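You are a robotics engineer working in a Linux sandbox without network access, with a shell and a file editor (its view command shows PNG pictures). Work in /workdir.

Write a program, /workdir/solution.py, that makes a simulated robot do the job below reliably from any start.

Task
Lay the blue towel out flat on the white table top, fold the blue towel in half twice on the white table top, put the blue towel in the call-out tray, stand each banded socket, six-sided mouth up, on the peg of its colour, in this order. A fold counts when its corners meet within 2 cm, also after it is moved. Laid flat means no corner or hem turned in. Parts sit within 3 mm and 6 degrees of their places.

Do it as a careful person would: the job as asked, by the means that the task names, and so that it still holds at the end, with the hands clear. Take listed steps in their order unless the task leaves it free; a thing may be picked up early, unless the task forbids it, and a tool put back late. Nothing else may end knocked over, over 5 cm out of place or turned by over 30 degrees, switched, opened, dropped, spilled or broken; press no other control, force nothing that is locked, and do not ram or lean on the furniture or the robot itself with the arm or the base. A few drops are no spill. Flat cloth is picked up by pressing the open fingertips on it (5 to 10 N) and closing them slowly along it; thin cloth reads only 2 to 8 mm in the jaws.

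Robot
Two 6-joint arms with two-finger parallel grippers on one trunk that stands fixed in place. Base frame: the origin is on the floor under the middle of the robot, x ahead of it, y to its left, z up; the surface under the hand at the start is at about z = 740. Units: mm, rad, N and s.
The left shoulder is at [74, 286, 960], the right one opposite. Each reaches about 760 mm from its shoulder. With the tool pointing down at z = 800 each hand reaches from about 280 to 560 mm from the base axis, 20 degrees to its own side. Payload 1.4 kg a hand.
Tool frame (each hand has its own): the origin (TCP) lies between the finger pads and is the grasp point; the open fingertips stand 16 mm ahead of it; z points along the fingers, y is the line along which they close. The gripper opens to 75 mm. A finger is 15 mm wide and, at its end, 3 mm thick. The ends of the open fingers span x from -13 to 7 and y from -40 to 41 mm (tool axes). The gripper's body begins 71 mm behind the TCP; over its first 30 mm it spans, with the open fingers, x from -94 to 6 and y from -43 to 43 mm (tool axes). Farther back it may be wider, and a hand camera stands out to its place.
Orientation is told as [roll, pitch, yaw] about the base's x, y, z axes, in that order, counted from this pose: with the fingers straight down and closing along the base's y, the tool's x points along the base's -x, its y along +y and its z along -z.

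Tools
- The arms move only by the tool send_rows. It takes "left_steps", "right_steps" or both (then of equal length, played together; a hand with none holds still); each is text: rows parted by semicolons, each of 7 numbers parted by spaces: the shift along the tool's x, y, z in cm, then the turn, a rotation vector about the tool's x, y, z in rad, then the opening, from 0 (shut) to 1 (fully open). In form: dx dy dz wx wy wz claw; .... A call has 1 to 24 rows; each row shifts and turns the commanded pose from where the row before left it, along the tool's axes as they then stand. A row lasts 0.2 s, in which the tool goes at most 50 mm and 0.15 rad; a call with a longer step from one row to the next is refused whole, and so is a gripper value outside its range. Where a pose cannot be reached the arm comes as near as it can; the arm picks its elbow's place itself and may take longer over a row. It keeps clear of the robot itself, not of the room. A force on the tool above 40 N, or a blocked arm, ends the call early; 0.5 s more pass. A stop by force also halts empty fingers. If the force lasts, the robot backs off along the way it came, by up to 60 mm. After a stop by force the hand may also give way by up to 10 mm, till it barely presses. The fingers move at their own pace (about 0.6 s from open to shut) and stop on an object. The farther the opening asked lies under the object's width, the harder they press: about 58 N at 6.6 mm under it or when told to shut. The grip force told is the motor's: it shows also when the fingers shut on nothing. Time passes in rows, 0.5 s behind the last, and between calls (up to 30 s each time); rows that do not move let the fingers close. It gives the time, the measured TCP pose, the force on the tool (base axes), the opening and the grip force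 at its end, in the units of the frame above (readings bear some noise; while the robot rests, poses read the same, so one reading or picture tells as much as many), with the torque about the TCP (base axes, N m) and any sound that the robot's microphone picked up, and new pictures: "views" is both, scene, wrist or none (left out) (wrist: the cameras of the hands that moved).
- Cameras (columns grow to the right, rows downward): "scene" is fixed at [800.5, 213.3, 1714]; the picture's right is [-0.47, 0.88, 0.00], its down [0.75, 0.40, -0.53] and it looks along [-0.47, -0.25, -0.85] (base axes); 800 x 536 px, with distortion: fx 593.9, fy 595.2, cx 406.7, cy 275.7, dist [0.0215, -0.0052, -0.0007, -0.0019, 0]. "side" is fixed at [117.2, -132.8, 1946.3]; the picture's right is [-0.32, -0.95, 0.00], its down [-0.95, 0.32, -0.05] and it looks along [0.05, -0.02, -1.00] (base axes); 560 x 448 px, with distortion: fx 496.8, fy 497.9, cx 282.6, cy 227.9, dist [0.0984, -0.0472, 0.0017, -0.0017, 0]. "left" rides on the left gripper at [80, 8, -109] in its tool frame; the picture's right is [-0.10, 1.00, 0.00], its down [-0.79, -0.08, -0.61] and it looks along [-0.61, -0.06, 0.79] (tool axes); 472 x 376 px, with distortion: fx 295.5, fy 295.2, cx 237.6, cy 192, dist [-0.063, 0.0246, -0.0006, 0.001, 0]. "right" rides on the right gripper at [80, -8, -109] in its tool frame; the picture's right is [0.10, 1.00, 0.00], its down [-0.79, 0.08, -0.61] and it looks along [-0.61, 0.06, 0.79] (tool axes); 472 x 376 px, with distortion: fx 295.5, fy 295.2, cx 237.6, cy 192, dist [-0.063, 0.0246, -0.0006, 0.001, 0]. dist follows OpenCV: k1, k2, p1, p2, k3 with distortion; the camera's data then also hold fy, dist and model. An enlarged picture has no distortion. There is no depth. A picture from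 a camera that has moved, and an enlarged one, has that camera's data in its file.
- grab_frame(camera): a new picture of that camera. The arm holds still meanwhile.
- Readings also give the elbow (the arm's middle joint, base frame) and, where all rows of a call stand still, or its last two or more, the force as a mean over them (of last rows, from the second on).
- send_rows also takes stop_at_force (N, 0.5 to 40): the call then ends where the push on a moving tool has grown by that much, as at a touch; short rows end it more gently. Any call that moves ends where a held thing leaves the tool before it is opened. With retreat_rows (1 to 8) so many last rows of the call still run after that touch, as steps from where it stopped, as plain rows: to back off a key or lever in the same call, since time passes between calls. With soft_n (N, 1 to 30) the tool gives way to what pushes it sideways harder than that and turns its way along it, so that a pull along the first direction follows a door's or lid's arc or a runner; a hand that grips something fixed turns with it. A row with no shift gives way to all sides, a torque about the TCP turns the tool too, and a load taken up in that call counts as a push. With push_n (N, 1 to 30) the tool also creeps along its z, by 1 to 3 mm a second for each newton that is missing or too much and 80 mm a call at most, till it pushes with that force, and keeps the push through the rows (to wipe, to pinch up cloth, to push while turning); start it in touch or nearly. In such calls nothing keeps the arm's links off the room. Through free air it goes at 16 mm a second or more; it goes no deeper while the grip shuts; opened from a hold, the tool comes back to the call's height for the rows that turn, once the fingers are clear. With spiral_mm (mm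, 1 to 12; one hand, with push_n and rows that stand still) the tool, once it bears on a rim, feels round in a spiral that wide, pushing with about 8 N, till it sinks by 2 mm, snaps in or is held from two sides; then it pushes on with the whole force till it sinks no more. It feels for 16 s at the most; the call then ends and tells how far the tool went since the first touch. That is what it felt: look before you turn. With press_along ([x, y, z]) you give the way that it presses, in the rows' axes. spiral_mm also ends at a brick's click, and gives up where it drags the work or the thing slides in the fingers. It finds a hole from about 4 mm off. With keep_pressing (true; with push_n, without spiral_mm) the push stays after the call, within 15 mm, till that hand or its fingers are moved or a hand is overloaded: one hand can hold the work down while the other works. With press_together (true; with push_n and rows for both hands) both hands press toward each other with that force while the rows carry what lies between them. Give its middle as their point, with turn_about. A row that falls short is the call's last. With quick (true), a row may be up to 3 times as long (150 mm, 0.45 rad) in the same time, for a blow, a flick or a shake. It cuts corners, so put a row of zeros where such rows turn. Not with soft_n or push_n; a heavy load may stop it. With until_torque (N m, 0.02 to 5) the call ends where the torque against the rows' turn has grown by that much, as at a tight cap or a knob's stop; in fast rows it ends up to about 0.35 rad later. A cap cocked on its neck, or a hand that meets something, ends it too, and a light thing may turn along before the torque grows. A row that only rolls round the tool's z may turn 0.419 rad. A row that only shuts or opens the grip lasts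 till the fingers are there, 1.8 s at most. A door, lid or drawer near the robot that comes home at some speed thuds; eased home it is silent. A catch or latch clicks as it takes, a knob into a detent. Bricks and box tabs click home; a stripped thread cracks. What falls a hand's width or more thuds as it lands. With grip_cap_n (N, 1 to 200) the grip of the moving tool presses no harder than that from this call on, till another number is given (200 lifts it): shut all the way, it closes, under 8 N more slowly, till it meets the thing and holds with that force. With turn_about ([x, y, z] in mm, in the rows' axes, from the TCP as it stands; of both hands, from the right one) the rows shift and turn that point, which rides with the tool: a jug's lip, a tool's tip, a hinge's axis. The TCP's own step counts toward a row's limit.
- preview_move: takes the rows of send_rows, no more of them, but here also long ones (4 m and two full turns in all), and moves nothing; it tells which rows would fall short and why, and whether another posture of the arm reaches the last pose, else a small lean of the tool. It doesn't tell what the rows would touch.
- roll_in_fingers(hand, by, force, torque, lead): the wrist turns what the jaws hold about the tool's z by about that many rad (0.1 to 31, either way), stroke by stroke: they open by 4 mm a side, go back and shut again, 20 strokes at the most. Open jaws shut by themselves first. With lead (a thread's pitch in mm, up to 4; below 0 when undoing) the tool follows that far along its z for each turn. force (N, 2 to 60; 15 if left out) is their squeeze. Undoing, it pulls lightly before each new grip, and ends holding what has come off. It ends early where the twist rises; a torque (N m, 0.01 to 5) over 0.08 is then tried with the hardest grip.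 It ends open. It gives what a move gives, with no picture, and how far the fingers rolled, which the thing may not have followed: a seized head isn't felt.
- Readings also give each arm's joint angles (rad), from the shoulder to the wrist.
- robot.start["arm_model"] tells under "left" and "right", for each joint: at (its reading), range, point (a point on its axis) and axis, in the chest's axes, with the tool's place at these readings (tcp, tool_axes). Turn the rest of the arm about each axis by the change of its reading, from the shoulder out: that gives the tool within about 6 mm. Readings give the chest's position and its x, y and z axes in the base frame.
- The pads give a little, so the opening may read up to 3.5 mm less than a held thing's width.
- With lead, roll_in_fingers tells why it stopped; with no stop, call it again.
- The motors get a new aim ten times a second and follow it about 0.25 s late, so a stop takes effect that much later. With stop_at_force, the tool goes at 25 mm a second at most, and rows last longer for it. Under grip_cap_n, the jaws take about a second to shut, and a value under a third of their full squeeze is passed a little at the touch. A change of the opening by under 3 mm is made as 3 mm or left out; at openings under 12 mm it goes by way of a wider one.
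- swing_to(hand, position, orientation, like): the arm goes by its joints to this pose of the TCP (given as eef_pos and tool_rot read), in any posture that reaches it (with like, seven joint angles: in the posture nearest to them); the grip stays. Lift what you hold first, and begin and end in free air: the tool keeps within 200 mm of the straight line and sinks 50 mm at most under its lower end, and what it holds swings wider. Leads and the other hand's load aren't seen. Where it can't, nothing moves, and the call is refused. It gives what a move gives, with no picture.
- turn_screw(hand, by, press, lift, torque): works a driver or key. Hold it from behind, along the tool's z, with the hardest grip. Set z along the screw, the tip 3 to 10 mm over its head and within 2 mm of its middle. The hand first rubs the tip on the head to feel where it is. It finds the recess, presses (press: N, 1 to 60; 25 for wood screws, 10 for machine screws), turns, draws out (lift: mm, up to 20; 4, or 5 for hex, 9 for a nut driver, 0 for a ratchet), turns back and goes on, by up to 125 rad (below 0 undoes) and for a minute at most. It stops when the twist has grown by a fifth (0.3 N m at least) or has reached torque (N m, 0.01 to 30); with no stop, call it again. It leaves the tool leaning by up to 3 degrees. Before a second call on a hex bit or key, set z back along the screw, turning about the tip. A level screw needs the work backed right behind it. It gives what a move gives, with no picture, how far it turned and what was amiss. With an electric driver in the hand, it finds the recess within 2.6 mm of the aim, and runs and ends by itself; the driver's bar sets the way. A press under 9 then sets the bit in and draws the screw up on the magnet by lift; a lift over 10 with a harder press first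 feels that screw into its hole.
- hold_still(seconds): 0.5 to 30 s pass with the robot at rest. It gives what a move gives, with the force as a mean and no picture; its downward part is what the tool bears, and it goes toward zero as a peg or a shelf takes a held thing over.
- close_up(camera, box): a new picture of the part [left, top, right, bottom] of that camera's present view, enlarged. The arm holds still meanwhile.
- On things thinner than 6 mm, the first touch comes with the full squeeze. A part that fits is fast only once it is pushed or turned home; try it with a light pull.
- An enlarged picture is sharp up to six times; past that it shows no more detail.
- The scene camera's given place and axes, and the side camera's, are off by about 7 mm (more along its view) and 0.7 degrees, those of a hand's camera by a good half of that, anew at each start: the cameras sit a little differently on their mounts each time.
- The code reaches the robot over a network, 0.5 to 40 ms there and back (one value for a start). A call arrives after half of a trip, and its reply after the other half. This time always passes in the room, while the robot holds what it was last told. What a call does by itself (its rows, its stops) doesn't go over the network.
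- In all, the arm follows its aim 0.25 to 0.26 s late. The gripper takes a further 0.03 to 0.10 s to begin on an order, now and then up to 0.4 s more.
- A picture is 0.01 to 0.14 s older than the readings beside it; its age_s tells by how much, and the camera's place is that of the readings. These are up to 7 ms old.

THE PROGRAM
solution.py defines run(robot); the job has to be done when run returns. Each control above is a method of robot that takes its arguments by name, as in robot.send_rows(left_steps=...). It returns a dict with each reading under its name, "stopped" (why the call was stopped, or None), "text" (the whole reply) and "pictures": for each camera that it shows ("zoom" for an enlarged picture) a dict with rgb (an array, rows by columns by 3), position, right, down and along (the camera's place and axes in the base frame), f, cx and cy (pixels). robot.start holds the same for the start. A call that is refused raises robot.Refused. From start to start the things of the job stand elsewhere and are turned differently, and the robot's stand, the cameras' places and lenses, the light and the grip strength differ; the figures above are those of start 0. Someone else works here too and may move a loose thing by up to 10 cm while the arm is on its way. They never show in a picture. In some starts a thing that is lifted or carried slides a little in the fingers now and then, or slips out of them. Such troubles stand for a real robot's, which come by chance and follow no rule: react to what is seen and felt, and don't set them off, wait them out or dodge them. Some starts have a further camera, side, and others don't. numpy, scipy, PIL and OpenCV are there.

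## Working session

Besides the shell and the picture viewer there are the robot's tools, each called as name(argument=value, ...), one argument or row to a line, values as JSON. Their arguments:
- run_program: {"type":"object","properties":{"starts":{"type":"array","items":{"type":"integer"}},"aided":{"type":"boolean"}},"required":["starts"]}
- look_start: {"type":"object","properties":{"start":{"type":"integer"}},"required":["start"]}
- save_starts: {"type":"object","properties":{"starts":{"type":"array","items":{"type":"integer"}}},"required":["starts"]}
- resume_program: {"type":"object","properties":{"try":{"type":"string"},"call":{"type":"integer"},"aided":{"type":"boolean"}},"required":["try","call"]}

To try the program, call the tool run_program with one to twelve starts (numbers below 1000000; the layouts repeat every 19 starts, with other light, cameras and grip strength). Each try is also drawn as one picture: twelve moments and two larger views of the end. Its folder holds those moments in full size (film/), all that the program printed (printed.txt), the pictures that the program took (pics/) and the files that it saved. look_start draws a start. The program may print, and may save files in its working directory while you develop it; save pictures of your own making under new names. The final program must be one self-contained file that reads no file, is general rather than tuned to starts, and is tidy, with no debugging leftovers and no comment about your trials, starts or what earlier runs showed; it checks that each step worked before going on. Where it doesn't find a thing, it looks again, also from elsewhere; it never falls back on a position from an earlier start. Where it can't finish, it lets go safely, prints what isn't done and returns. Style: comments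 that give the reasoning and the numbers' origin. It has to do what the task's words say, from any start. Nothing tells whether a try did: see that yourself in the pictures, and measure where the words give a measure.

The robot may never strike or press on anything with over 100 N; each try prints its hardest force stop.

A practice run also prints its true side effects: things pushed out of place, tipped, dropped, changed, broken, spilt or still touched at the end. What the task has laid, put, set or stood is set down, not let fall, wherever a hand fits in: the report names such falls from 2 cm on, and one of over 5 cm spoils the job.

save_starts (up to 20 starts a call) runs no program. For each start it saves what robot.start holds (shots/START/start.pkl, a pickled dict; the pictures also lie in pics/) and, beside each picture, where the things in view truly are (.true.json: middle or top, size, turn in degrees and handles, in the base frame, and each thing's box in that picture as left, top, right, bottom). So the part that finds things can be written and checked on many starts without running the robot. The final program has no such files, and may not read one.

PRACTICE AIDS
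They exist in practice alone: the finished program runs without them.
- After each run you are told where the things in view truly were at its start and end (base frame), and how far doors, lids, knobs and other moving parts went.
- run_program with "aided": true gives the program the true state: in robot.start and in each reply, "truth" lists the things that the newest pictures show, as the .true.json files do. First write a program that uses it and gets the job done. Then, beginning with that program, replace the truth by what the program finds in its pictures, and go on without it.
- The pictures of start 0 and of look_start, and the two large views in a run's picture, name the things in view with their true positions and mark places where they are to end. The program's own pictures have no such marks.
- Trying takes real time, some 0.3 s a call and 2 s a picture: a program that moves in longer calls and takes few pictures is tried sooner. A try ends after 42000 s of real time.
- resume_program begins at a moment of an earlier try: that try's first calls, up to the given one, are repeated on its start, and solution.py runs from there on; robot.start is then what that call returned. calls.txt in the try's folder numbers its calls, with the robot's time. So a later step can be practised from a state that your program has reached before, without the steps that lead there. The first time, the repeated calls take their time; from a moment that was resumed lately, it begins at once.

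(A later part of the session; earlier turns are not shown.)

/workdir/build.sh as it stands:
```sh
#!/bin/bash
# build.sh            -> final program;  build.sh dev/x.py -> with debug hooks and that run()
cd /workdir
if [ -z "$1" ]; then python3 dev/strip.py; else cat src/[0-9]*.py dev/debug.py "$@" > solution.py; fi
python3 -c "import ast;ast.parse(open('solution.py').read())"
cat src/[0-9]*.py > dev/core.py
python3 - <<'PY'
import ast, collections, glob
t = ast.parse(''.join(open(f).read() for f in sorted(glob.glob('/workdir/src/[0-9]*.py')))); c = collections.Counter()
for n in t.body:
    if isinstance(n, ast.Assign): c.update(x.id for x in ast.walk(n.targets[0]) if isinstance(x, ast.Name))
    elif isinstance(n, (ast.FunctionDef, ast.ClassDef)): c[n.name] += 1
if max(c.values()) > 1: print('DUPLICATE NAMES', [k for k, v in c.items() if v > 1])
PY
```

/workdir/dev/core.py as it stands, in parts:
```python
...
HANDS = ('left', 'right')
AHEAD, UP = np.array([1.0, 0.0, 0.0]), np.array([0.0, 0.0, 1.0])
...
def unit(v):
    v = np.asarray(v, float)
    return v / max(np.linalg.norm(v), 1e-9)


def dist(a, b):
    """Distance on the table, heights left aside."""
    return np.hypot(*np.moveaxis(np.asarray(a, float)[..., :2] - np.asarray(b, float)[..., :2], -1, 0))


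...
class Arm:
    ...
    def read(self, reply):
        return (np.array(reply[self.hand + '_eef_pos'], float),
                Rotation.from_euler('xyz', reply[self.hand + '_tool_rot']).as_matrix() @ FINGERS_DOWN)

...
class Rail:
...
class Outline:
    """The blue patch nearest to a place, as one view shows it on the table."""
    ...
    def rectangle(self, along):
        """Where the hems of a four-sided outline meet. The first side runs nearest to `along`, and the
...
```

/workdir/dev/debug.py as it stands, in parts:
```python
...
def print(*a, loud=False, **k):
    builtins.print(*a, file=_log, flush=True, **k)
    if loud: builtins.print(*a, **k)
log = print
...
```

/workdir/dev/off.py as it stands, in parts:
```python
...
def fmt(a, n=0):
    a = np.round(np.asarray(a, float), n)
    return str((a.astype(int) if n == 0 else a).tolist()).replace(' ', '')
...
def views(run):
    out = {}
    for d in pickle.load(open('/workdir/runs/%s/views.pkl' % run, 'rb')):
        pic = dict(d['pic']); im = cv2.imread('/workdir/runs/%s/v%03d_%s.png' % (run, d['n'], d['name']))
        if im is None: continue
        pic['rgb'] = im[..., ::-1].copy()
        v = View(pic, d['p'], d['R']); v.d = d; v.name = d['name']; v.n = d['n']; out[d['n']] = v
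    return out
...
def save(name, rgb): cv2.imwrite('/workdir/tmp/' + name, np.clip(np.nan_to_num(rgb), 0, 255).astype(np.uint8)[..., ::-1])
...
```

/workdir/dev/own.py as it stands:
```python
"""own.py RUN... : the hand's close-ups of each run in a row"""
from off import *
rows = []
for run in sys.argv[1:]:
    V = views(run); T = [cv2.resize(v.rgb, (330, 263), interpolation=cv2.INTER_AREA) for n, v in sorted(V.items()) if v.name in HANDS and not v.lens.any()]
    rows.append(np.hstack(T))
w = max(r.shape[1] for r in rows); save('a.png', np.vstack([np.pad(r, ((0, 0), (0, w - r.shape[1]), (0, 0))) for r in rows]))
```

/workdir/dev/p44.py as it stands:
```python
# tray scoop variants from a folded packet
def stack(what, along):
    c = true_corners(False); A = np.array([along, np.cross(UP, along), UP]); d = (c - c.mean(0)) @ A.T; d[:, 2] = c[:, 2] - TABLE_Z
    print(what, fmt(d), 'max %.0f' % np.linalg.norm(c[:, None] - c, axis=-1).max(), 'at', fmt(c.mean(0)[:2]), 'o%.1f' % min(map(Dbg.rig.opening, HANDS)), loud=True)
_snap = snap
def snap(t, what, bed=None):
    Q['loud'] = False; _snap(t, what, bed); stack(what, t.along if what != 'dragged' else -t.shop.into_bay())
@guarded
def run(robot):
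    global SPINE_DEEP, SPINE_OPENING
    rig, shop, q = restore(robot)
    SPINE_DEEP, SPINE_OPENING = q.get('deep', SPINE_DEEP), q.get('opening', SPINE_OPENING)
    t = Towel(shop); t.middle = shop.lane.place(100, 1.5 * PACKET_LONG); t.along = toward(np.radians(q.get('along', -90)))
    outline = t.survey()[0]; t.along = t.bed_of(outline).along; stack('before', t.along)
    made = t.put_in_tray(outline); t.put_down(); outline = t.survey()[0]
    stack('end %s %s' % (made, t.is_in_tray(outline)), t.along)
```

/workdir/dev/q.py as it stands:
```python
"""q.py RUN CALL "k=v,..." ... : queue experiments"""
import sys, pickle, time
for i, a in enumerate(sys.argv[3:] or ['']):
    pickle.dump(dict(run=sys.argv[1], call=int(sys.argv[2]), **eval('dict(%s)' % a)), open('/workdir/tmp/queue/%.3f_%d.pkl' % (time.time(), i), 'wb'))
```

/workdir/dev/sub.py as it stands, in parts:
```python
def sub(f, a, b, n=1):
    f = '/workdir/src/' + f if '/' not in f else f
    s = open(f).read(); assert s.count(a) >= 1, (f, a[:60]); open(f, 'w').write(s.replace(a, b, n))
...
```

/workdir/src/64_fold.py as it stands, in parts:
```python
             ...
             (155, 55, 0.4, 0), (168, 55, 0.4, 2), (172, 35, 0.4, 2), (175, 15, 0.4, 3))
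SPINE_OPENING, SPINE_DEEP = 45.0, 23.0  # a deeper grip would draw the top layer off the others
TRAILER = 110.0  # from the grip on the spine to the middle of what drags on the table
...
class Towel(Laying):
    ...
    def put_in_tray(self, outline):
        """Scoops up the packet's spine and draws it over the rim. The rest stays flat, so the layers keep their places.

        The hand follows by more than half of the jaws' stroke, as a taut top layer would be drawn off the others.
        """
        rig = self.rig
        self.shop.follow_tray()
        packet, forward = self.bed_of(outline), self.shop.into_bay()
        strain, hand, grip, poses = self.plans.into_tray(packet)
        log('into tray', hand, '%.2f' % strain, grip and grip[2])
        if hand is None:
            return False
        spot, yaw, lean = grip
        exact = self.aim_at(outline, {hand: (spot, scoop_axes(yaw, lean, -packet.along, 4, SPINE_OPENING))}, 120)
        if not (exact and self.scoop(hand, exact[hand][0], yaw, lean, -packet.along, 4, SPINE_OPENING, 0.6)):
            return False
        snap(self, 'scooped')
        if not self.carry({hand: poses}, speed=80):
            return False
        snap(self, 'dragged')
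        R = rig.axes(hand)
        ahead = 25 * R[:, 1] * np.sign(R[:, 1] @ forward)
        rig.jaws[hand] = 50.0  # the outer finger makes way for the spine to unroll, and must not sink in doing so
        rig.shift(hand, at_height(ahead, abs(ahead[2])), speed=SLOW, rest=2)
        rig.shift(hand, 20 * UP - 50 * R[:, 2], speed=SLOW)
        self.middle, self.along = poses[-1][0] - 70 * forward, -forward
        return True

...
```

View /workdir/tmp/a.png

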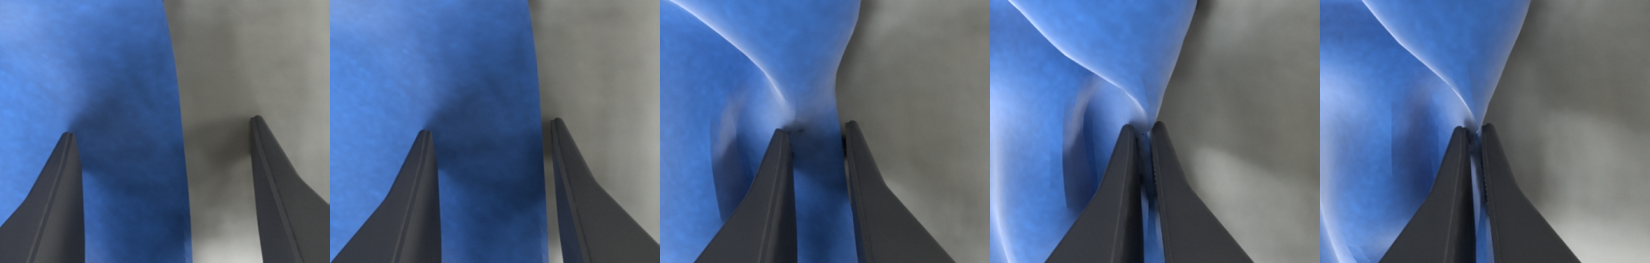

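resume_program(
  try="113_start11",
  call=196,
  aided=true,
)

```text
start 11: the program ran to its end; ended at 451 s after 21 calls; force stops 0; side effects: blue towel is still touched; picture: runs/117_start11/film.png
truly, at the start (base frame, mm): blue towel middle [380.0, 81.0, 762.0], its own corners [[442.0, 212.0, 750.0], [391.0, 98.0, 741.0], [326.0, -54.0, 742.0], [319.0, 144.0, 741.0]], 26% lying open; white table top top [500.0, -170.0, 740.0], turned 90.0 degrees; call-out tray top [479.0, 380.0, 744.0], turned -90.0 degrees; red banded socket middle [186.0, 226.0, 755.0], turned 98.0 degrees; blue banded socket middle [188.0, 301.0, 755.0], turned -37.0 degrees; green banded socket middle [267.0, 415.0, 755.0], turned -116.0 degrees; yellow banded socket middle [253.0, 507.0, 755.0], turned -16.0 degrees; purple banded socket middle [233.0, 207.0, 755.0], turned -58.0 degrees; orange banded socket middle [184.0, 567.0, 755.0], turned -99.0 degrees; white banded socket middle [208.0, 497.0, 755.0], turned -42.0 degrees; black banded socket middle [271.0, 333.0, 755.0], turned -57.0 degrees; pink banded socket middle [261.0, 458.0, 755.0], turned -102.0 degrees; call-out tray middle [445.0, 380.0, 754.0], turned -90.0 degrees
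truly, at the end (base frame, mm): blue towel middle [400.0, -84.0, 749.0], its own corners [[417.0, -211.0, 746.0], [436.0, -180.0, 746.0], [416.0, -207.0, 741.0], [426.0, -202.0, 741.0]], 25% lying open; white table top top [500.0, -170.0, 740.0], turned 90.0 degrees; call-out tray top [479.0, 380.0, 744.0], turned -90.0 degrees; red banded socket middle [186.0, 226.0, 755.0], turned 98.0 degrees; blue banded socket middle [188.0, 301.0, 755.0], turned -37.0 degrees; green banded socket middle [267.0, 415.0, 755.0], turned -116.0 degrees; yellow banded socket middle [253.0, 507.0, 755.0], turned -16.0 degrees; purple banded socket middle [233.0, 207.0, 755.0], turned -58.0 degrees; orange banded socket middle [184.0, 567.0, 755.0], turned -99.0 degrees; white banded socket middle [208.0, 497.0, 755.0], turned -42.0 degrees; black banded socket middle [271.0, 333.0, 755.0], turned -57.0 degrees; pink banded socket middle [261.0, 458.0, 755.0], turned -102.0 degrees; call-out tray middle [445.0, 380.0, 754.0], turned -90.0 degrees; folded orange t-shirt middle [371.0, -739.0, 769.0], turned -89.0 degrees; folded orange t-shirt middle [388.0, -734.0, 749.0], turned -91.0 degrees
EXP {'run': '113_start11', 'call': 196, 'force': 14}
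before [[206,146,1],[215,139,1],[206,152,4],[221,150,5]] max 16 o74.6
down [-1,-1,3] tilt -0.09 o44.4 | shut [48,-3,6] tilt -0.41 o3.5 | up [37,0,15] tilt -0.35 o3.3 | scooped [[231,144,1],[240,137,1],[209,145,6],[243,139,6]] max 35 o3.3
drawn [[106,135,1],[109,124,1],[86,149,6],[113,125,6]] max 36 o3.1
```

resume_program(
  try="113_start11",
  call=196,
  aided=true,
)

```text
start 11: the program ran to its end; ended at 447 s after 21 calls; force stops 0; side effects: blue towel is still touched; picture: runs/118_start11/film.png
truly, at the start (base frame, mm): blue towel middle [380.0, 81.0, 762.0], its own corners [[442.0, 212.0, 750.0], [391.0, 98.0, 741.0], [326.0, -54.0, 742.0], [319.0, 144.0, 741.0]], 26% lying open; white table top top [500.0, -170.0, 740.0], turned 90.0 degrees; call-out tray top [479.0, 380.0, 744.0], turned -90.0 degrees; red banded socket middle [186.0, 226.0, 755.0], turned 98.0 degrees; blue banded socket middle [188.0, 301.0, 755.0], turned -37.0 degrees; green banded socket middle [267.0, 415.0, 755.0], turned -116.0 degrees; yellow banded socket middle [253.0, 507.0, 755.0], turned -16.0 degrees; purple banded socket middle [233.0, 207.0, 755.0], turned -58.0 degrees; orange banded socket middle [184.0, 567.0, 755.0], turned -99.0 degrees; white banded socket middle [208.0, 497.0, 755.0], turned -42.0 degrees; black banded socket middle [271.0, 333.0, 755.0], turned -57.0 degrees; pink banded socket middle [261.0, 458.0, 755.0], turned -102.0 degrees; call-out tray middle [445.0, 380.0, 754.0], turned -90.0 degrees
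truly, at the end (base frame, mm): blue towel middle [398.0, -88.0, 749.0], its own corners [[412.0, -216.0, 746.0], [428.0, -192.0, 745.0], [410.0, -210.0, 741.0], [420.0, -205.0, 741.0]], 24% lying open; white table top top [500.0, -170.0, 740.0], turned 90.0 degrees; call-out tray top [479.0, 380.0, 744.0], turned -90.0 degrees; red banded socket middle [186.0, 226.0, 755.0], turned 98.0 degrees; blue banded socket middle [188.0, 301.0, 755.0], turned -37.0 degrees; green banded socket middle [267.0, 415.0, 755.0], turned -116.0 degrees; yellow banded socket middle [253.0, 507.0, 755.0], turned -16.0 degrees; purple banded socket middle [233.0, 207.0, 755.0], turned -58.0 degrees; orange banded socket middle [184.0, 567.0, 755.0], turned -99.0 degrees; white banded socket middle [208.0, 497.0, 755.0], turned -42.0 degrees; black banded socket middle [271.0, 333.0, 755.0], turned -57.0 degrees; pink banded socket middle [261.0, 458.0, 755.0], turned -102.0 degrees; call-out tray middle [445.0, 380.0, 754.0], turned -90.0 degrees; folded orange t-shirt middle [371.0, -739.0, 769.0], turned -89.0 degrees; folded orange t-shirt middle [388.0, -734.0, 749.0], turned -91.0 degrees
EXP {'run': '113_start11', 'call': 196, 'follow': 0.3}
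before [[206,146,1],[215,139,1],[206,152,4],[221,150,5]] max 16 o74.6
down [0,0,4] tilt -0.09 o44.7 | shut [22,-2,6] tilt -0.37 o3.3 | up [18,0,22] tilt -0.34 o3.3 | scooped [[209,143,1],[217,135,1],[194,145,5],[222,140,6]] max 29 o3.3
drawn [[108,129,1],[111,118,1],[96,139,5],[118,119,6]] max 29 o3.3
```

resume_program(
  try="113_start11",
  call=196,
  aided=true,
)

```text
start 11: the program ran to its end; ended at 447 s after 21 calls; force stops 0; side effects: blue towel is still touched; picture: runs/119_start11/film.png
truly, at the start (base frame, mm): blue towel middle [380.0, 81.0, 762.0], its own corners [[442.0, 212.0, 750.0], [391.0, 98.0, 741.0], [326.0, -54.0, 742.0], [319.0, 144.0, 741.0]], 26% lying open; white table top top [500.0, -170.0, 740.0], turned 90.0 degrees; call-out tray top [479.0, 380.0, 744.0], turned -90.0 degrees; red banded socket middle [186.0, 226.0, 755.0], turned 98.0 degrees; blue banded socket middle [188.0, 301.0, 755.0], turned -37.0 degrees; green banded socket middle [267.0, 415.0, 755.0], turned -116.0 degrees; yellow banded socket middle [253.0, 507.0, 755.0], turned -16.0 degrees; purple banded socket middle [233.0, 207.0, 755.0], turned -58.0 degrees; orange banded socket middle [184.0, 567.0, 755.0], turned -99.0 degrees; white banded socket middle [208.0, 497.0, 755.0], turned -42.0 degrees; black banded socket middle [271.0, 333.0, 755.0], turned -57.0 degrees; pink banded socket middle [261.0, 458.0, 755.0], turned -102.0 degrees; call-out tray middle [445.0, 380.0, 754.0], turned -90.0 degrees
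truly, at the end (base frame, mm): blue towel middle [389.0, -91.0, 747.0], its own corners [[398.0, -219.0, 746.0], [417.0, -194.0, 746.0], [399.0, -216.0, 741.0], [410.0, -211.0, 741.0]], 25% lying open; white table top top [500.0, -170.0, 740.0], turned 90.0 degrees; call-out tray top [479.0, 380.0, 744.0], turned -90.0 degrees; red banded socket middle [186.0, 226.0, 755.0], turned 98.0 degrees; blue banded socket middle [188.0, 301.0, 755.0], turned -37.0 degrees; green banded socket middle [267.0, 415.0, 755.0], turned -116.0 degrees; yellow banded socket middle [253.0, 507.0, 755.0], turned -16.0 degrees; purple banded socket middle [233.0, 207.0, 755.0], turned -58.0 degrees; orange banded socket middle [184.0, 567.0, 755.0], turned -99.0 degrees; white banded socket middle [208.0, 497.0, 755.0], turned -42.0 degrees; black banded socket middle [271.0, 333.0, 755.0], turned -57.0 degrees; pink banded socket middle [261.0, 458.0, 755.0], turned -102.0 degrees; call-out tray middle [445.0, 380.0, 754.0], turned -90.0 degrees; folded orange t-shirt middle [371.0, -739.0, 769.0], turned -89.0 degrees; folded orange t-shirt middle [388.0, -734.0, 749.0], turned -91.0 degrees
EXP {'run': '113_start11', 'call': 196, 'layers': 1}
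before [[206,146,1],[215,139,1],[206,152,4],[221,150,5]] max 16 o74.6
down [0,-2,5] tilt -0.03 o44.4 | shut [23,-4,9] tilt -0.08 o5.9 | up [26,0,23] tilt -0.14 o2.4 | scooped [[219,145,1],[227,137,1],[200,143,6],[231,137,6]] max 32 o2.4
drawn [[112,118,1],[116,106,1],[97,128,6],[118,105,6]] max 31 o2.2
```

```bash
cd /workdir/dev && python3 q.py 113_start11 196 "deep=15,opening=36,follow=0.5" "deep=9,opening=30,follow=0.5"
```

```text
(no output)
```

resume_program(
  try="113_start11",
  call=196,
  aided=true,
)

```text
start 11: the program ran to its end; ended at 452 s after 21 calls; force stops 0; side effects: blue towel is still touched; picture: runs/120_start11/film.png
truly, at the start (base frame, mm): blue towel middle [380.0, 81.0, 762.0], its own corners [[442.0, 212.0, 750.0], [391.0, 98.0, 741.0], [326.0, -54.0, 742.0], [319.0, 144.0, 741.0]], 26% lying open; white table top top [500.0, -170.0, 740.0], turned 90.0 degrees; call-out tray top [479.0, 380.0, 744.0], turned -90.0 degrees; red banded socket middle [186.0, 226.0, 755.0], turned 98.0 degrees; blue banded socket middle [188.0, 301.0, 755.0], turned -37.0 degrees; green banded socket middle [267.0, 415.0, 755.0], turned -116.0 degrees; yellow banded socket middle [253.0, 507.0, 755.0], turned -16.0 degrees; purple banded socket middle [233.0, 207.0, 755.0], turned -58.0 degrees; orange banded socket middle [184.0, 567.0, 755.0], turned -99.0 degrees; white banded socket middle [208.0, 497.0, 755.0], turned -42.0 degrees; black banded socket middle [271.0, 333.0, 755.0], turned -57.0 degrees; pink banded socket middle [261.0, 458.0, 755.0], turned -102.0 degrees; call-out tray middle [445.0, 380.0, 754.0], turned -90.0 degrees
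truly, at the end (base frame, mm): blue towel middle [395.0, -101.0, 745.0], its own corners [[424.0, -227.0, 745.0], [431.0, -216.0, 744.0], [416.0, -219.0, 741.0], [426.0, -214.0, 741.0]], 26% lying open; white table top top [500.0, -170.0, 740.0], turned 90.0 degrees; call-out tray top [479.0, 380.0, 744.0], turned -90.0 degrees; red banded socket middle [186.0, 226.0, 755.0], turned 98.0 degrees; blue banded socket middle [188.0, 301.0, 755.0], turned -37.0 degrees; green banded socket middle [267.0, 415.0, 755.0], turned -116.0 degrees; yellow banded socket middle [253.0, 507.0, 755.0], turned -16.0 degrees; purple banded socket middle [233.0, 207.0, 755.0], turned -58.0 degrees; orange banded socket middle [184.0, 567.0, 755.0], turned -99.0 degrees; white banded socket middle [208.0, 497.0, 755.0], turned -42.0 degrees; black banded socket middle [271.0, 333.0, 755.0], turned -57.0 degrees; pink banded socket middle [261.0, 458.0, 755.0], turned -102.0 degrees; call-out tray middle [445.0, 380.0, 754.0], turned -90.0 degrees; folded orange t-shirt middle [371.0, -739.0, 769.0], turned -89.0 degrees; folded orange t-shirt middle [388.0, -734.0, 749.0], turned -91.0 degrees
EXP {'run': '113_start11', 'call': 196, 'deep': 15, 'opening': 36, 'follow': 0.5}
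before [[206,146,1],[215,139,1],[206,152,4],[221,150,5]] max 16 o74.6
down [0,-1,4] tilt -0.11 o35.6 | shut [28,-2,5] tilt -0.38 o7.3 | up [22,0,23] tilt -0.34 o2.2 | scooped [[216,148,1],[224,140,1],[216,153,4],[229,151,5]] max 15 o2.2
drawn [[118,133,1],[121,123,1],[121,138,4],[130,129,5]] max 16 o2.2
```

resume_program(
  try="113_start11",
  call=196,
  aided=true,
)

```text
start 11: the program ran to its end; ended at 452 s after 21 calls; force stops 0; side effects: blue towel is still touched; picture: runs/121_start11/film.png
truly, at the start (base frame, mm): blue towel middle [380.0, 81.0, 762.0], its own corners [[442.0, 212.0, 750.0], [391.0, 98.0, 741.0], [326.0, -54.0, 742.0], [319.0, 144.0, 741.0]], 26% lying open; white table top top [500.0, -170.0, 740.0], turned 90.0 degrees; call-out tray top [479.0, 380.0, 744.0], turned -90.0 degrees; red banded socket middle [186.0, 226.0, 755.0], turned 98.0 degrees; blue banded socket middle [188.0, 301.0, 755.0], turned -37.0 degrees; green banded socket middle [267.0, 415.0, 755.0], turned -116.0 degrees; yellow banded socket middle [253.0, 507.0, 755.0], turned -16.0 degrees; purple banded socket middle [233.0, 207.0, 755.0], turned -58.0 degrees; orange banded socket middle [184.0, 567.0, 755.0], turned -99.0 degrees; white banded socket middle [208.0, 497.0, 755.0], turned -42.0 degrees; black banded socket middle [271.0, 333.0, 755.0], turned -57.0 degrees; pink banded socket middle [261.0, 458.0, 755.0], turned -102.0 degrees; call-out tray middle [445.0, 380.0, 754.0], turned -90.0 degrees
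truly, at the end (base frame, mm): blue towel middle [390.0, -102.0, 745.0], its own corners [[411.0, -231.0, 746.0], [418.0, -219.0, 744.0], [403.0, -222.0, 741.0], [413.0, -218.0, 741.0]], 26% lying open; white table top top [500.0, -170.0, 740.0], turned 90.0 degrees; call-out tray top [479.0, 380.0, 744.0], turned -90.0 degrees; red banded socket middle [186.0, 226.0, 755.0], turned 98.0 degrees; blue banded socket middle [188.0, 301.0, 755.0], turned -37.0 degrees; green banded socket middle [267.0, 415.0, 755.0], turned -116.0 degrees; yellow banded socket middle [253.0, 507.0, 755.0], turned -16.0 degrees; purple banded socket middle [233.0, 207.0, 755.0], turned -58.0 degrees; orange banded socket middle [184.0, 567.0, 755.0], turned -99.0 degrees; white banded socket middle [208.0, 497.0, 755.0], turned -42.0 degrees; black banded socket middle [271.0, 333.0, 755.0], turned -57.0 degrees; pink banded socket middle [261.0, 458.0, 755.0], turned -102.0 degrees; call-out tray middle [445.0, 380.0, 754.0], turned -90.0 degrees; folded orange t-shirt middle [371.0, -739.0, 769.0], turned -89.0 degrees; folded orange t-shirt middle [388.0, -734.0, 749.0], turned -91.0 degrees
EXP {'run': '113_start11', 'call': 196, 'deep': 9, 'opening': 30, 'follow': 0.5}
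before [[206,146,1],[215,139,1],[206,152,4],[221,150,5]] max 16 o74.6
down [0,-1,4] tilt -0.13 o30.4 | shut [22,-2,3] tilt -0.36 o6.6 | up [19,0,23] tilt -0.34 o1.8 | scooped [[216,147,1],[225,138,1],[216,151,4],[230,150,6]] max 16 o1.8
drawn [[119,120,1],[122,109,1],[122,125,4],[132,116,6]] max 16 o1.8
```

```bash
cd /workdir/dev && python3 own.py 117_start11 118_start11 120_start11 121_start11
```

```text
(no output)
```

View /workdir/tmp/a.png

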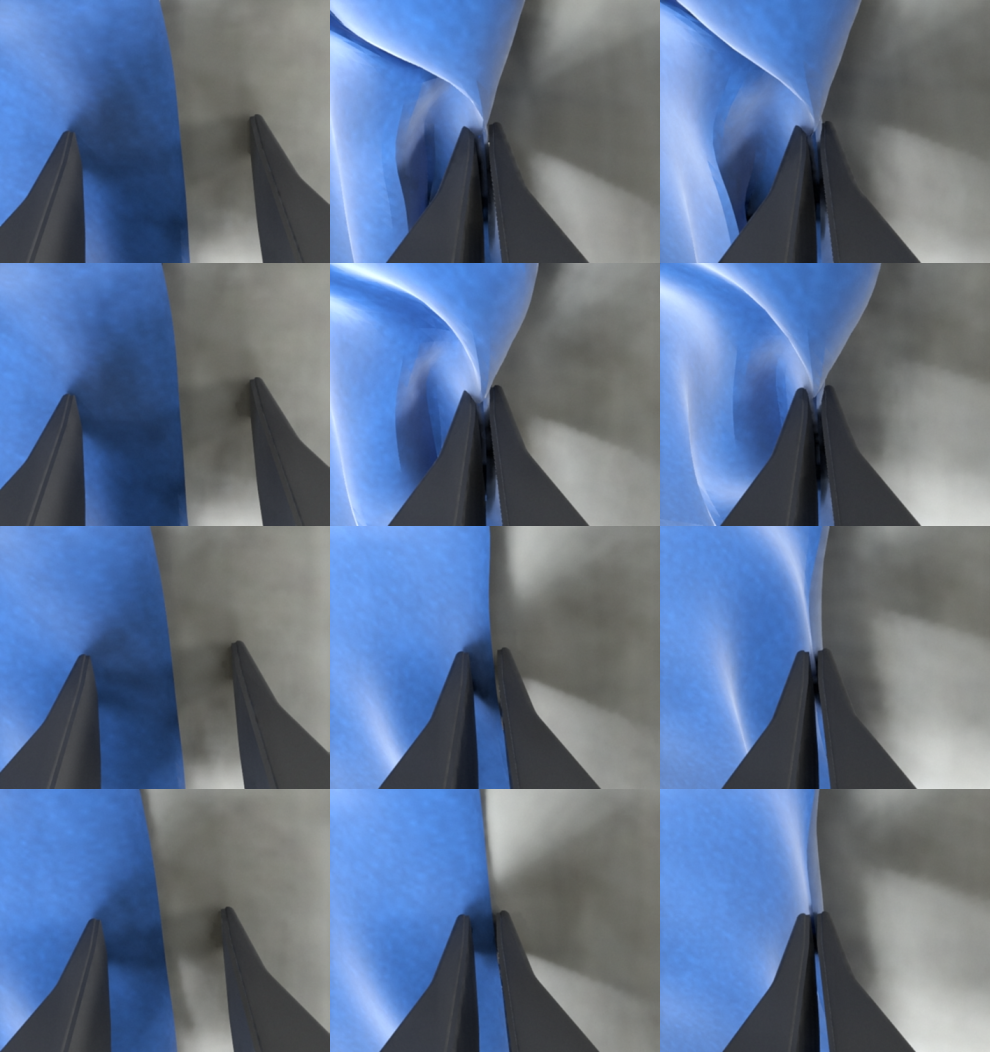

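```bash
cd /workdir/dev && python3 - <<'EOF'
from sub import *
f = '/workdir/src/64_fold.py'
sub(f, "SPINE_OPENING, SPINE_DEEP = 45.0, 23.0  # a deeper grip would draw the top layer off the others",
 "SPINE_OPENING, SPINE_DEEP = 36.0, 13.0  # from some 20 mm on, the inner finger pleats the top layer and draws it off the others")
sub(f, "SPINE_OPENING, 0.6)):", "SPINE_OPENING, 0.5)):")
EOF
cat sub.py | head -12; cd .. && ./build.sh dev/p44.py && cd dev && python3 q.py 113_start11 196 "" && python3 q.py 107_start16 206 "along=-90" && python3 packs.py scene
```

```text
def sub(f, a, b, n=1):
    f = '/workdir/src/' + f if '/' not in f else f
    s = open(f).read(); assert s.count(a) >= 1, (f, a[:60]); open(f, 'w').write(s.replace(a, b, n))
def between(f, a, z, b):
    """replaces from the start of a up to (not including) z"""
    f = '/workdir/src/' + f if '/' not in f else f
    s = open(f).read(); i = s.index(a); j = s.index(z, i + 1) if z else len(s); open(f, 'w').write(s[:i] + b + s[j:])
```

View /workdir/tmp/a.png

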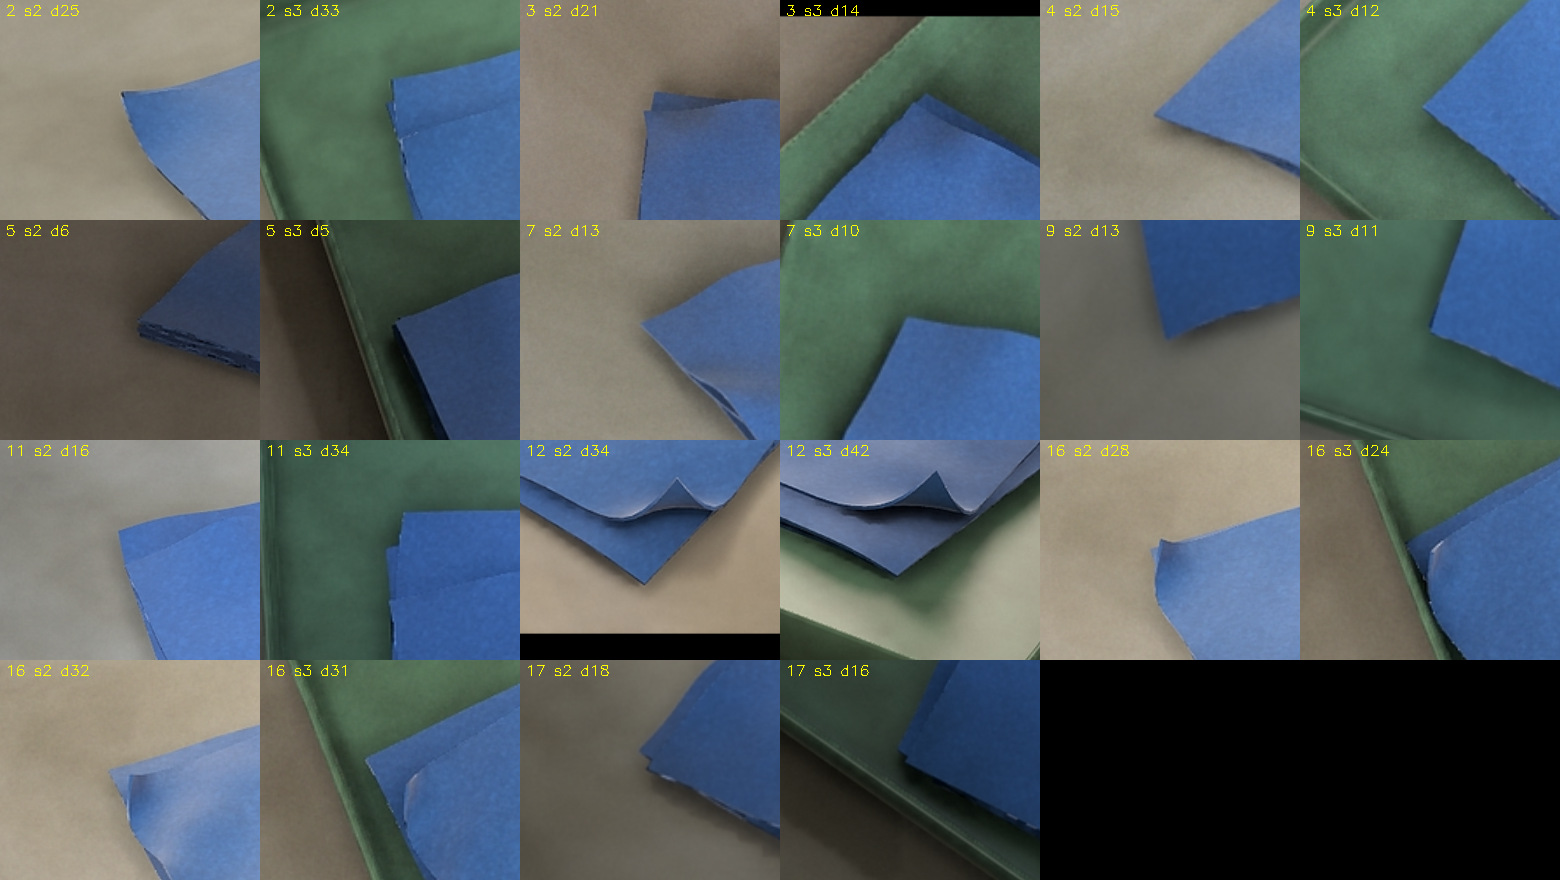

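resume_program(
  try="113_start11",
  call=196,
  aided=true,
)

```text
start 11: the program ran to its end; ended at 465 s after 24 calls; force stops 0; side effects: none; picture: runs/122_start11/film.png
truly, at the start (base frame, mm): blue towel middle [380.0, 81.0, 762.0], its own corners [[442.0, 212.0, 750.0], [391.0, 98.0, 741.0], [326.0, -54.0, 742.0], [319.0, 144.0, 741.0]], 26% lying open; white table top top [500.0, -170.0, 740.0], turned 90.0 degrees; call-out tray top [479.0, 380.0, 744.0], turned -90.0 degrees; red banded socket middle [186.0, 226.0, 755.0], turned 98.0 degrees; blue banded socket middle [188.0, 301.0, 755.0], turned -37.0 degrees; green banded socket middle [267.0, 415.0, 755.0], turned -116.0 degrees; yellow banded socket middle [253.0, 507.0, 755.0], turned -16.0 degrees; purple banded socket middle [233.0, 207.0, 755.0], turned -58.0 degrees; orange banded socket middle [184.0, 567.0, 755.0], turned -99.0 degrees; white banded socket middle [208.0, 497.0, 755.0], turned -42.0 degrees; black banded socket middle [271.0, 333.0, 755.0], turned -57.0 degrees; pink banded socket middle [261.0, 458.0, 755.0], turned -102.0 degrees; call-out tray middle [445.0, 380.0, 754.0], turned -90.0 degrees
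truly, at the end (base frame, mm): blue towel middle [476.0, 379.0, 748.0], its own corners [[550.0, 273.0, 751.0], [552.0, 284.0, 749.0], [542.0, 278.0, 745.0], [547.0, 284.0, 745.0]], 27% lying open; white table top top [500.0, -170.0, 740.0], turned 90.0 degrees; call-out tray top [479.0, 380.0, 744.0], turned -90.0 degrees; red banded socket middle [186.0, 226.0, 755.0], turned 98.0 degrees; blue banded socket middle [188.0, 301.0, 755.0], turned -37.0 degrees; green banded socket middle [267.0, 415.0, 755.0], turned -116.0 degrees; yellow banded socket middle [253.0, 507.0, 755.0], turned -16.0 degrees; purple banded socket middle [233.0, 207.0, 755.0], turned -58.0 degrees; orange banded socket middle [184.0, 567.0, 755.0], turned -99.0 degrees; white banded socket middle [208.0, 497.0, 755.0], turned -42.0 degrees; black banded socket middle [271.0, 333.0, 755.0], turned -57.0 degrees; pink banded socket middle [261.0, 458.0, 755.0], turned -102.0 degrees; guide plate middle [276.0, 725.0, 748.0], turned -90.0 degrees; folded orange t-shirt middle [371.0, -739.0, 769.0], turned -89.0 degrees; folded orange t-shirt middle [388.0, -734.0, 749.0], turned -91.0 degrees
EXP {'run': '113_start11', 'call': 196}
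before [[9,3,5],[-6,5,4],[3,-8,1],[-6,0,1]] max 16 at [450,-304] o74.6
scooped [[8,3,6],[-6,4,4],[3,-8,1],[-6,0,1]] max 16 at [452,-309] o3.5
dragged [[7,2,11],[-4,4,9],[2,-6,5],[-4,-1,5]] max 13 at [549,279] o3.5
end True True [[7,2,11],[-4,4,9],[2,-6,5],[-4,-1,5]] max 13 at [549,279] o74.8
```

resume_program(
  try="107_start16",
  call=206,
  aided=true,
)

```text
start 16: the program ran to its end; ended at 433 s after 25 calls; force stops 0; side effects: none; picture: runs/123_start16/film.png
truly, at the start (base frame, mm): blue towel middle [371.0, -236.0, 763.0], its own corners [[439.0, -109.0, 742.0], [396.0, -199.0, 741.0], [322.0, -364.0, 741.0], [271.0, -204.0, 741.0]], 21% lying open; white table top top [500.0, -470.0, 740.0], turned 90.0 degrees; call-out tray top [479.0, 80.0, 744.0], turned -90.0 degrees; red banded socket middle [372.0, -124.0, 755.0], turned 99.0 degrees; blue banded socket middle [275.0, -54.0, 755.0], turned 153.0 degrees; green banded socket middle [198.0, 134.0, 755.0], turned -51.0 degrees; yellow banded socket middle [234.0, 84.0, 755.0], turned 157.0 degrees; purple banded socket middle [194.0, 37.0, 755.0], turned -97.0 degrees; orange banded socket middle [192.0, 187.0, 755.0], turned -102.0 degrees; white banded socket middle [213.0, -64.0, 755.0], turned 73.0 degrees; black banded socket middle [197.0, 243.0, 755.0], turned -12.0 degrees; pink banded socket middle [276.0, 186.0, 755.0], turned -179.0 degrees; call-out tray middle [445.0, 80.0, 754.0], turned -90.0 degrees
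truly, at the end (base frame, mm): blue towel middle [485.0, 97.0, 748.0], its own corners [[568.0, -2.0, 748.0], [571.0, 7.0, 750.0], [565.0, 6.0, 745.0], [566.0, 14.0, 746.0]], 27% lying open; white table top top [500.0, -470.0, 740.0], turned 90.0 degrees; call-out tray top [479.0, 80.0, 744.0], turned -90.0 degrees; red banded socket middle [272.0, -5.0, 755.0], turned 123.0 degrees; blue banded socket middle [275.0, -54.0, 755.0], turned 153.0 degrees; green banded socket middle [198.0, 134.0, 755.0], turned -51.0 degrees; yellow banded socket middle [234.0, 84.0, 755.0], turned 157.0 degrees; purple banded socket middle [194.0, 37.0, 755.0], turned -97.0 degrees; orange banded socket middle [192.0, 187.0, 755.0], turned -102.0 degrees; white banded socket middle [213.0, -64.0, 755.0], turned 73.0 degrees; black banded socket middle [197.0, 243.0, 755.0], turned -12.0 degrees; pink banded socket middle [276.0, 186.0, 755.0], turned -179.0 degrees; spring retainer middle [225.0, 627.0, 744.0], turned -90.0 degrees; rocker arm middle [254.0, 555.0, 745.0], turned -90.0 degrees; cover nut middle [290.0, 638.0, 745.0], turned -90.0 degrees; guide plate middle [276.0, 425.0, 748.0], turned -90.0 degrees
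EXP {'run': '107_start16', 'call': 206, 'along': -90}
before [[9,-1,4],[-4,6,7],[2,-4,1],[-8,-1,2]] max 17 at [471,-588] o74.7
scooped [[9,-1,5],[-4,6,6],[2,-4,1],[-7,-1,2]] max 16 at [472,-589] o3.6
dragged [[8,1,9],[-1,3,10],[0,-3,5],[-8,-2,6]] max 17 at [564,0] o3.6
end True True [[8,0,8],[-1,4,10],[0,-3,5],[-8,-1,6]] max 16 at [564,0] o74.7
```

```bash
cd /workdir
cd dev && cat > t81.py <<'EOF'
"""parity measure of nearly flat outlines"""
from off import *
import os
for b in sys.argv[1:]:
  for d in sorted(glob.glob('/workdir/runs/%s_start*' % b), key=lambda d: int(d.split('start')[1])):
    run = d.split('/')[-1]
    if not os.path.exists(d + '/state.pkl') or not os.path.exists(d + '/views.pkl'): continue
    L = open(d + '/log.txt').read().split('\n'); V = None
    for i, l in enumerate(L):
        if l.startswith('flat?') and 'towel' in L[i - 1] and L[i - 2].startswith('survey at') and float(l.split()[5]) > 0.93:
            if V is None:
                V = views(run); s = pickle.load(open(d + '/state.pkl', 'rb')); rail = Rail(*s['rail']); lane = s['lane']
            n = int(L[i - 2].split()[2]); c = np.array(eval(L[i - 1].split()[1]), float); A = np.array([lane['side'], lane['out'], UP]); u = (c - c.mean(0)) @ A.T
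            order = [int(np.argmax(u[:, :2] @ w)) for w in ((-1, -1), (1, -1), (1, 1), (-1, 1))]; out = []
            for k in (n - 1, n):
                if k in V and V[k].name not in HANDS:
                    o = Outline(V[k], c.mean(0), 440, rail.covers)
                    if not o.found: continue
                    box = o.rectangle(lane['side']); D = [unit(box[2] - box[0]), unit(box[3] - box[1])]
                    out.append('%s(%.2f) %+.0f/%+.0f' % (V[k].name[:2], -unit(V[k].p - o.middle)[2], np.ptp(o.rim @ D[0]) - np.ptp(o.rim @ D[1]), dist(box[0], box[2]) - dist(box[1], box[3])))
            print(run[:3], run[9:], 'BAD ' if order[0] % 2 else 'good', l.split()[5], 'z', fmt(c[order, 2] - 741), 'true %+.0f' % (dist(c[order[0]], c[order[2]]) - dist(c[order[1]], c[order[3]])), ' '.join(out))
EOF
python3 t81.py 113 078 107 2>&1 | cut -c1-120
```

```text
113 2 BAD  1.001 z [16,0,7,5] true -6 sc(-0.57) +0/+1 si(-0.96) -5/-1
113 3 BAD  0.997 z [0,0,8,0] true -16 sc(-0.73) -10/-7 si(-0.96) -14/-7
113 4 good 1.009 z [0,16,4,0] true +15 sc(-0.66) -3/+7 si(-0.99) +9/+5
113 4 good 0.944 z [0,17,1,0] true +16 sc(-0.66) -5/+3 si(-0.99) +9/+7
113 4 good 1.001 z [0,15,7,19] true +18 sc(-0.66) +13/+13 si(-0.99) +14/+7
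113 5 BAD  0.972 z [0,0,0,0] true -71 sc(-0.60) -36/-18 si(-0.85) -31/-15
113 5 good 1.010 z [0,1,2,0] true +5 sc(-0.60) +1/+1 si(-0.85) +5/+2
113 7 good 0.999 z [1,0,0,20] true +24 sc(-0.65) +23/+5 si(-0.99) +20/+6
113 7 good 1.000 z [1,0,0,14] true +17 sc(-0.65) +21/+3 si(-0.99) +14/+6
113 9 BAD  0.959 z [0,0,6,0] true -7 sc(-0.91) -8/-5 si(-0.90) +18/-3
113 9 BAD  1.008 z [0,0,6,0] true -6 sc(-0.90) -8/-5 si(-0.91) +27/+12
113 9 BAD  1.002 z [0,5,5,0] true -27 sc(-0.91) -15/-4 si(-0.91) +4/-3
113 9 BAD  1.005 z [0,5,5,0] true -27 sc(-0.90) -13/-2 si(-0.92) +1/-5
113 9 good 1.010 z [4,0,0,11] true +21 sc(-0.91) +20/+9 si(-0.90) +35/+14
113 9 good 1.010 z [4,0,0,9] true +17 sc(-0.91) +17/+9 si(-0.90) +32/+10
113 11 BAD  1.000 z [0,0,0,0] true -8 sc(-0.70) -6/-3 si(-1.00) -7/-1
113 12 BAD  0.992 z [22,0,0,5] true -24 sc(-0.72) -56/-61 si(-0.99) -13/+2
113 12 BAD  0.995 z [21,0,0,5] true -9 sc(-0.72) -45/-62 si(-0.99) -6/+3
113 14 good 0.936 z [0,0,8,0] true +85 sc(-0.70) +35/+32 si(-0.97) +45/+44
113 14 good 0.945 z [0,0,8,0] true +81 sc(-0.70) +47/+32 si(-0.96) +48/+36
113 14 good 0.945 z [0,0,8,0] true +81 sc(-0.70) +47/+32 si(-0.96) +49/+36
113 14 good 0.944 z [4,4,3,0] true +128 sc(-0.71) +44/+29 si(-0.98) +63/+38
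113 14 BAD  0.947 z [18,0,11,0] true -77 sc(-0.71) -56/-47 si(-0.97) -48/-42
113 14 BAD  0.987 z [18,0,20,0] true -52 sc(-0.71) -32/-19 si(-0.97) -30/-13
113 14 BAD  0.987 z [18,0,20,0] true -52 sc(-0.71) -32/-18 si(-0.97) -30/-13
113 14 good 0.985 z [1,0,2,0] true +5 sc(-0.71) +6/+2 si(-0.97) +7/+3
113 16 BAD  1.009 z [0,0,24,0] true -22 sc(-0.66) +2/-9 si(-0.96) -11/-7
113 16 BAD  0.987 z [13,0,12,0] true -34 sc(-0.67) -19/-13 si(-0.97) -25/-12
113 16 BAD  0.992 z [13,0,12,0] true -21 sc(-0.67) +5/+9 si(-0.97) -12/-3
113 17 BAD  0.990 z [0,3,0,0] true -11 sc(-0.81) -16/-11 si(-0.96) -14/-12
078 0 BAD  0.954 z [11,0,10,0] true +7 sc(-0.82) +4/+11 si(-0.96) +5/+10
078 0 BAD  0.942 z [11,0,10,0] true +2 sc(-0.81) +1/+6 si(-0.97) -0/+3
078 0 BAD  0.988 z [9,0,9,0] true -13 sc(-0.80) -7/-3 si(-0.97) -10/-4
078 0 BAD  0.956 z [10,0,9,0] true -6 sc(-0.81) -3/-5 si(-0.96) -4/-3
078 0 BAD  0.995 z [9,0,9,0] true -17 sc(-0.81) -10/-8 si(-0.97) -13/-8
078 0 BAD  0.953 z [9,0,9,0] true -16 sc(-0.81) -11/-9 si(-0.96) -14/-9
078 0 good 0.964 z [0,0,11,0] true +15 sc(-0.81) +21/+13 si(-0.96) +19/+13
078 0 good 1.008 z [0,0,11,0] true +5 sc(-0.80) +10/+4 si(-0.96) +8/+3
078 1 good 1.008 z [2,0,0,4] true +8 sc(-0.82) +8/+5 si(-0.95) +7/+5
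078 2 good 1.000 z [0,2,0,0] true -2 sc(-0.56) +1/-6 si(-0.96) -1/-5
078 7 BAD  1.005 z [2,0,0,4] true -5 sc(-0.65) -3/-6 si(-0.99) -5/-5
078 10 BAD  0.948 z [1,0,0,6] true -12 sc(-0.70) -11/-8 si(-0.94) -10/-6
078 10 BAD  1.006 z [0,0,0,6] true -7 sc(-0.70) -8/-8 si(-0.94) -9/-6
078 10 good 0.978 z [5,0,0,4] true +1 sc(-0.70) -1/+1 si(-0.94) +0/+1
078 10 good 0.979 z [5,0,0,4] true +1 sc(-0.70) -1/+1 si(-0.94) +0/+2
078 10 good 1.005 z [5,0,0,4] true -3 sc(-0.70) -3/-3 si(-0.94) -2/-3
078 11 BAD  0.988 z [0,0,0,0] true -16 sc(-0.70) -14/-6 si(-1.00) -15/-6
078 12 good 0.951 z [0,1,2,0] true +43 sc(-0.72) -59/+19 si(-0.99) +29/+15
078 12 BAD  0.967 z [16,0,0,0] true -14 sc(-0.72) -51/-52 si(-0.99) -2/+10
078 12 BAD  1.008 z [16,0,0,0] true -24 sc(-0.70) -39/-23 si(-1.00) -13/+1
078 12 BAD  0.983 z [15,0,0,0] true -25 sc(-0.69) -20/+0 si(-1.00) -10/+1
078 12 good 0.975 z [0,1,2,0] true +34 sc(-0.72) -79/-44 si(-0.99) +23/+9
078 12 BAD  0.963 z [20,0,0,0] true -11 sc(-0.72) -51/-66 si(-0.99) -6/+6
078 12 BAD  1.005 z [20,0,0,0] true -23 sc(-0.71) -51/-60 si(-0.99) -15/-3
078 16 good 0.997 z [2,0,17,9] true +25 sc(-0.66) +25/+1 si(-0.97) +17/+3
078 16 good 0.999 z [2,0,17,9] true +24 sc(-0.66) +22/-2 si(-0.97) +14/-0
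078 16 BAD  1.013 z [0,0,13,0] true -14 sc(-0.67) -1/-4 si(-0.96) -7/-1
078 16 good 0.938 z [4,3,3,4] true +44 sc(-0.66) +15/+13 si(-0.97) +30/+21
078 17 BAD  0.998 z [1,0,12,2] true -23 sc(-0.81) -16/-7 si(-0.97) -16/-8
078 17 good 0.971 z [3,0,0,0] true +38 sc(-0.79) +7/+6 si(-0.97) +19/+9
078 17 good 0.998 z [3,0,0,0] true +28 sc(-0.79) +10/-3 si(-0.97) +10/-0
078 17 BAD  1.005 z [1,0,11,0] true -20 sc(-0.80) -13/-5 si(-0.96) -12/-5
078 17 BAD  0.987 z [4,0,13,2] true -21 sc(-0.81) -12/-4 si(-0.97) -13/-5
```

```bash
cd /workdir && for n in $(ls shots | sort -n); do ls shots/$n/pics | grep -q side || echo -n "$n "; done; echo "<- no side camera, of $(ls shots | wc -l)"; grep -n "side" src/40_rail.py | head; cd dev; cat > t82.py <<'EOF'
from off import *
tiles = []
for run in ('113_start9', '113_start12'):
    L = open('/workdir/runs/%s/log.txt' % run).read().split('\n'); V = views(run)
    n = [int(L[i - 2].split()[2]) for i, l in enumerate(L) if l.startswith('flat?') and float(l.split()[5]) > 0.98][0]
    tiles += [cv2.resize(V[k].rgb, (450, 330)) for k in (n - 1, n)]
save('a.png', np.hstack(tiles))
EOF
python3 t82.py
```

```text
<- no side camera, of 38
66:        inside = (local[..., 0] > STRIP_FAR) & (local[..., 0] < 20) & (np.abs(local[..., 1]) < 158)
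68:        drawn = (drawn - drawn[inside].mean(0)) * inside[..., None]
```

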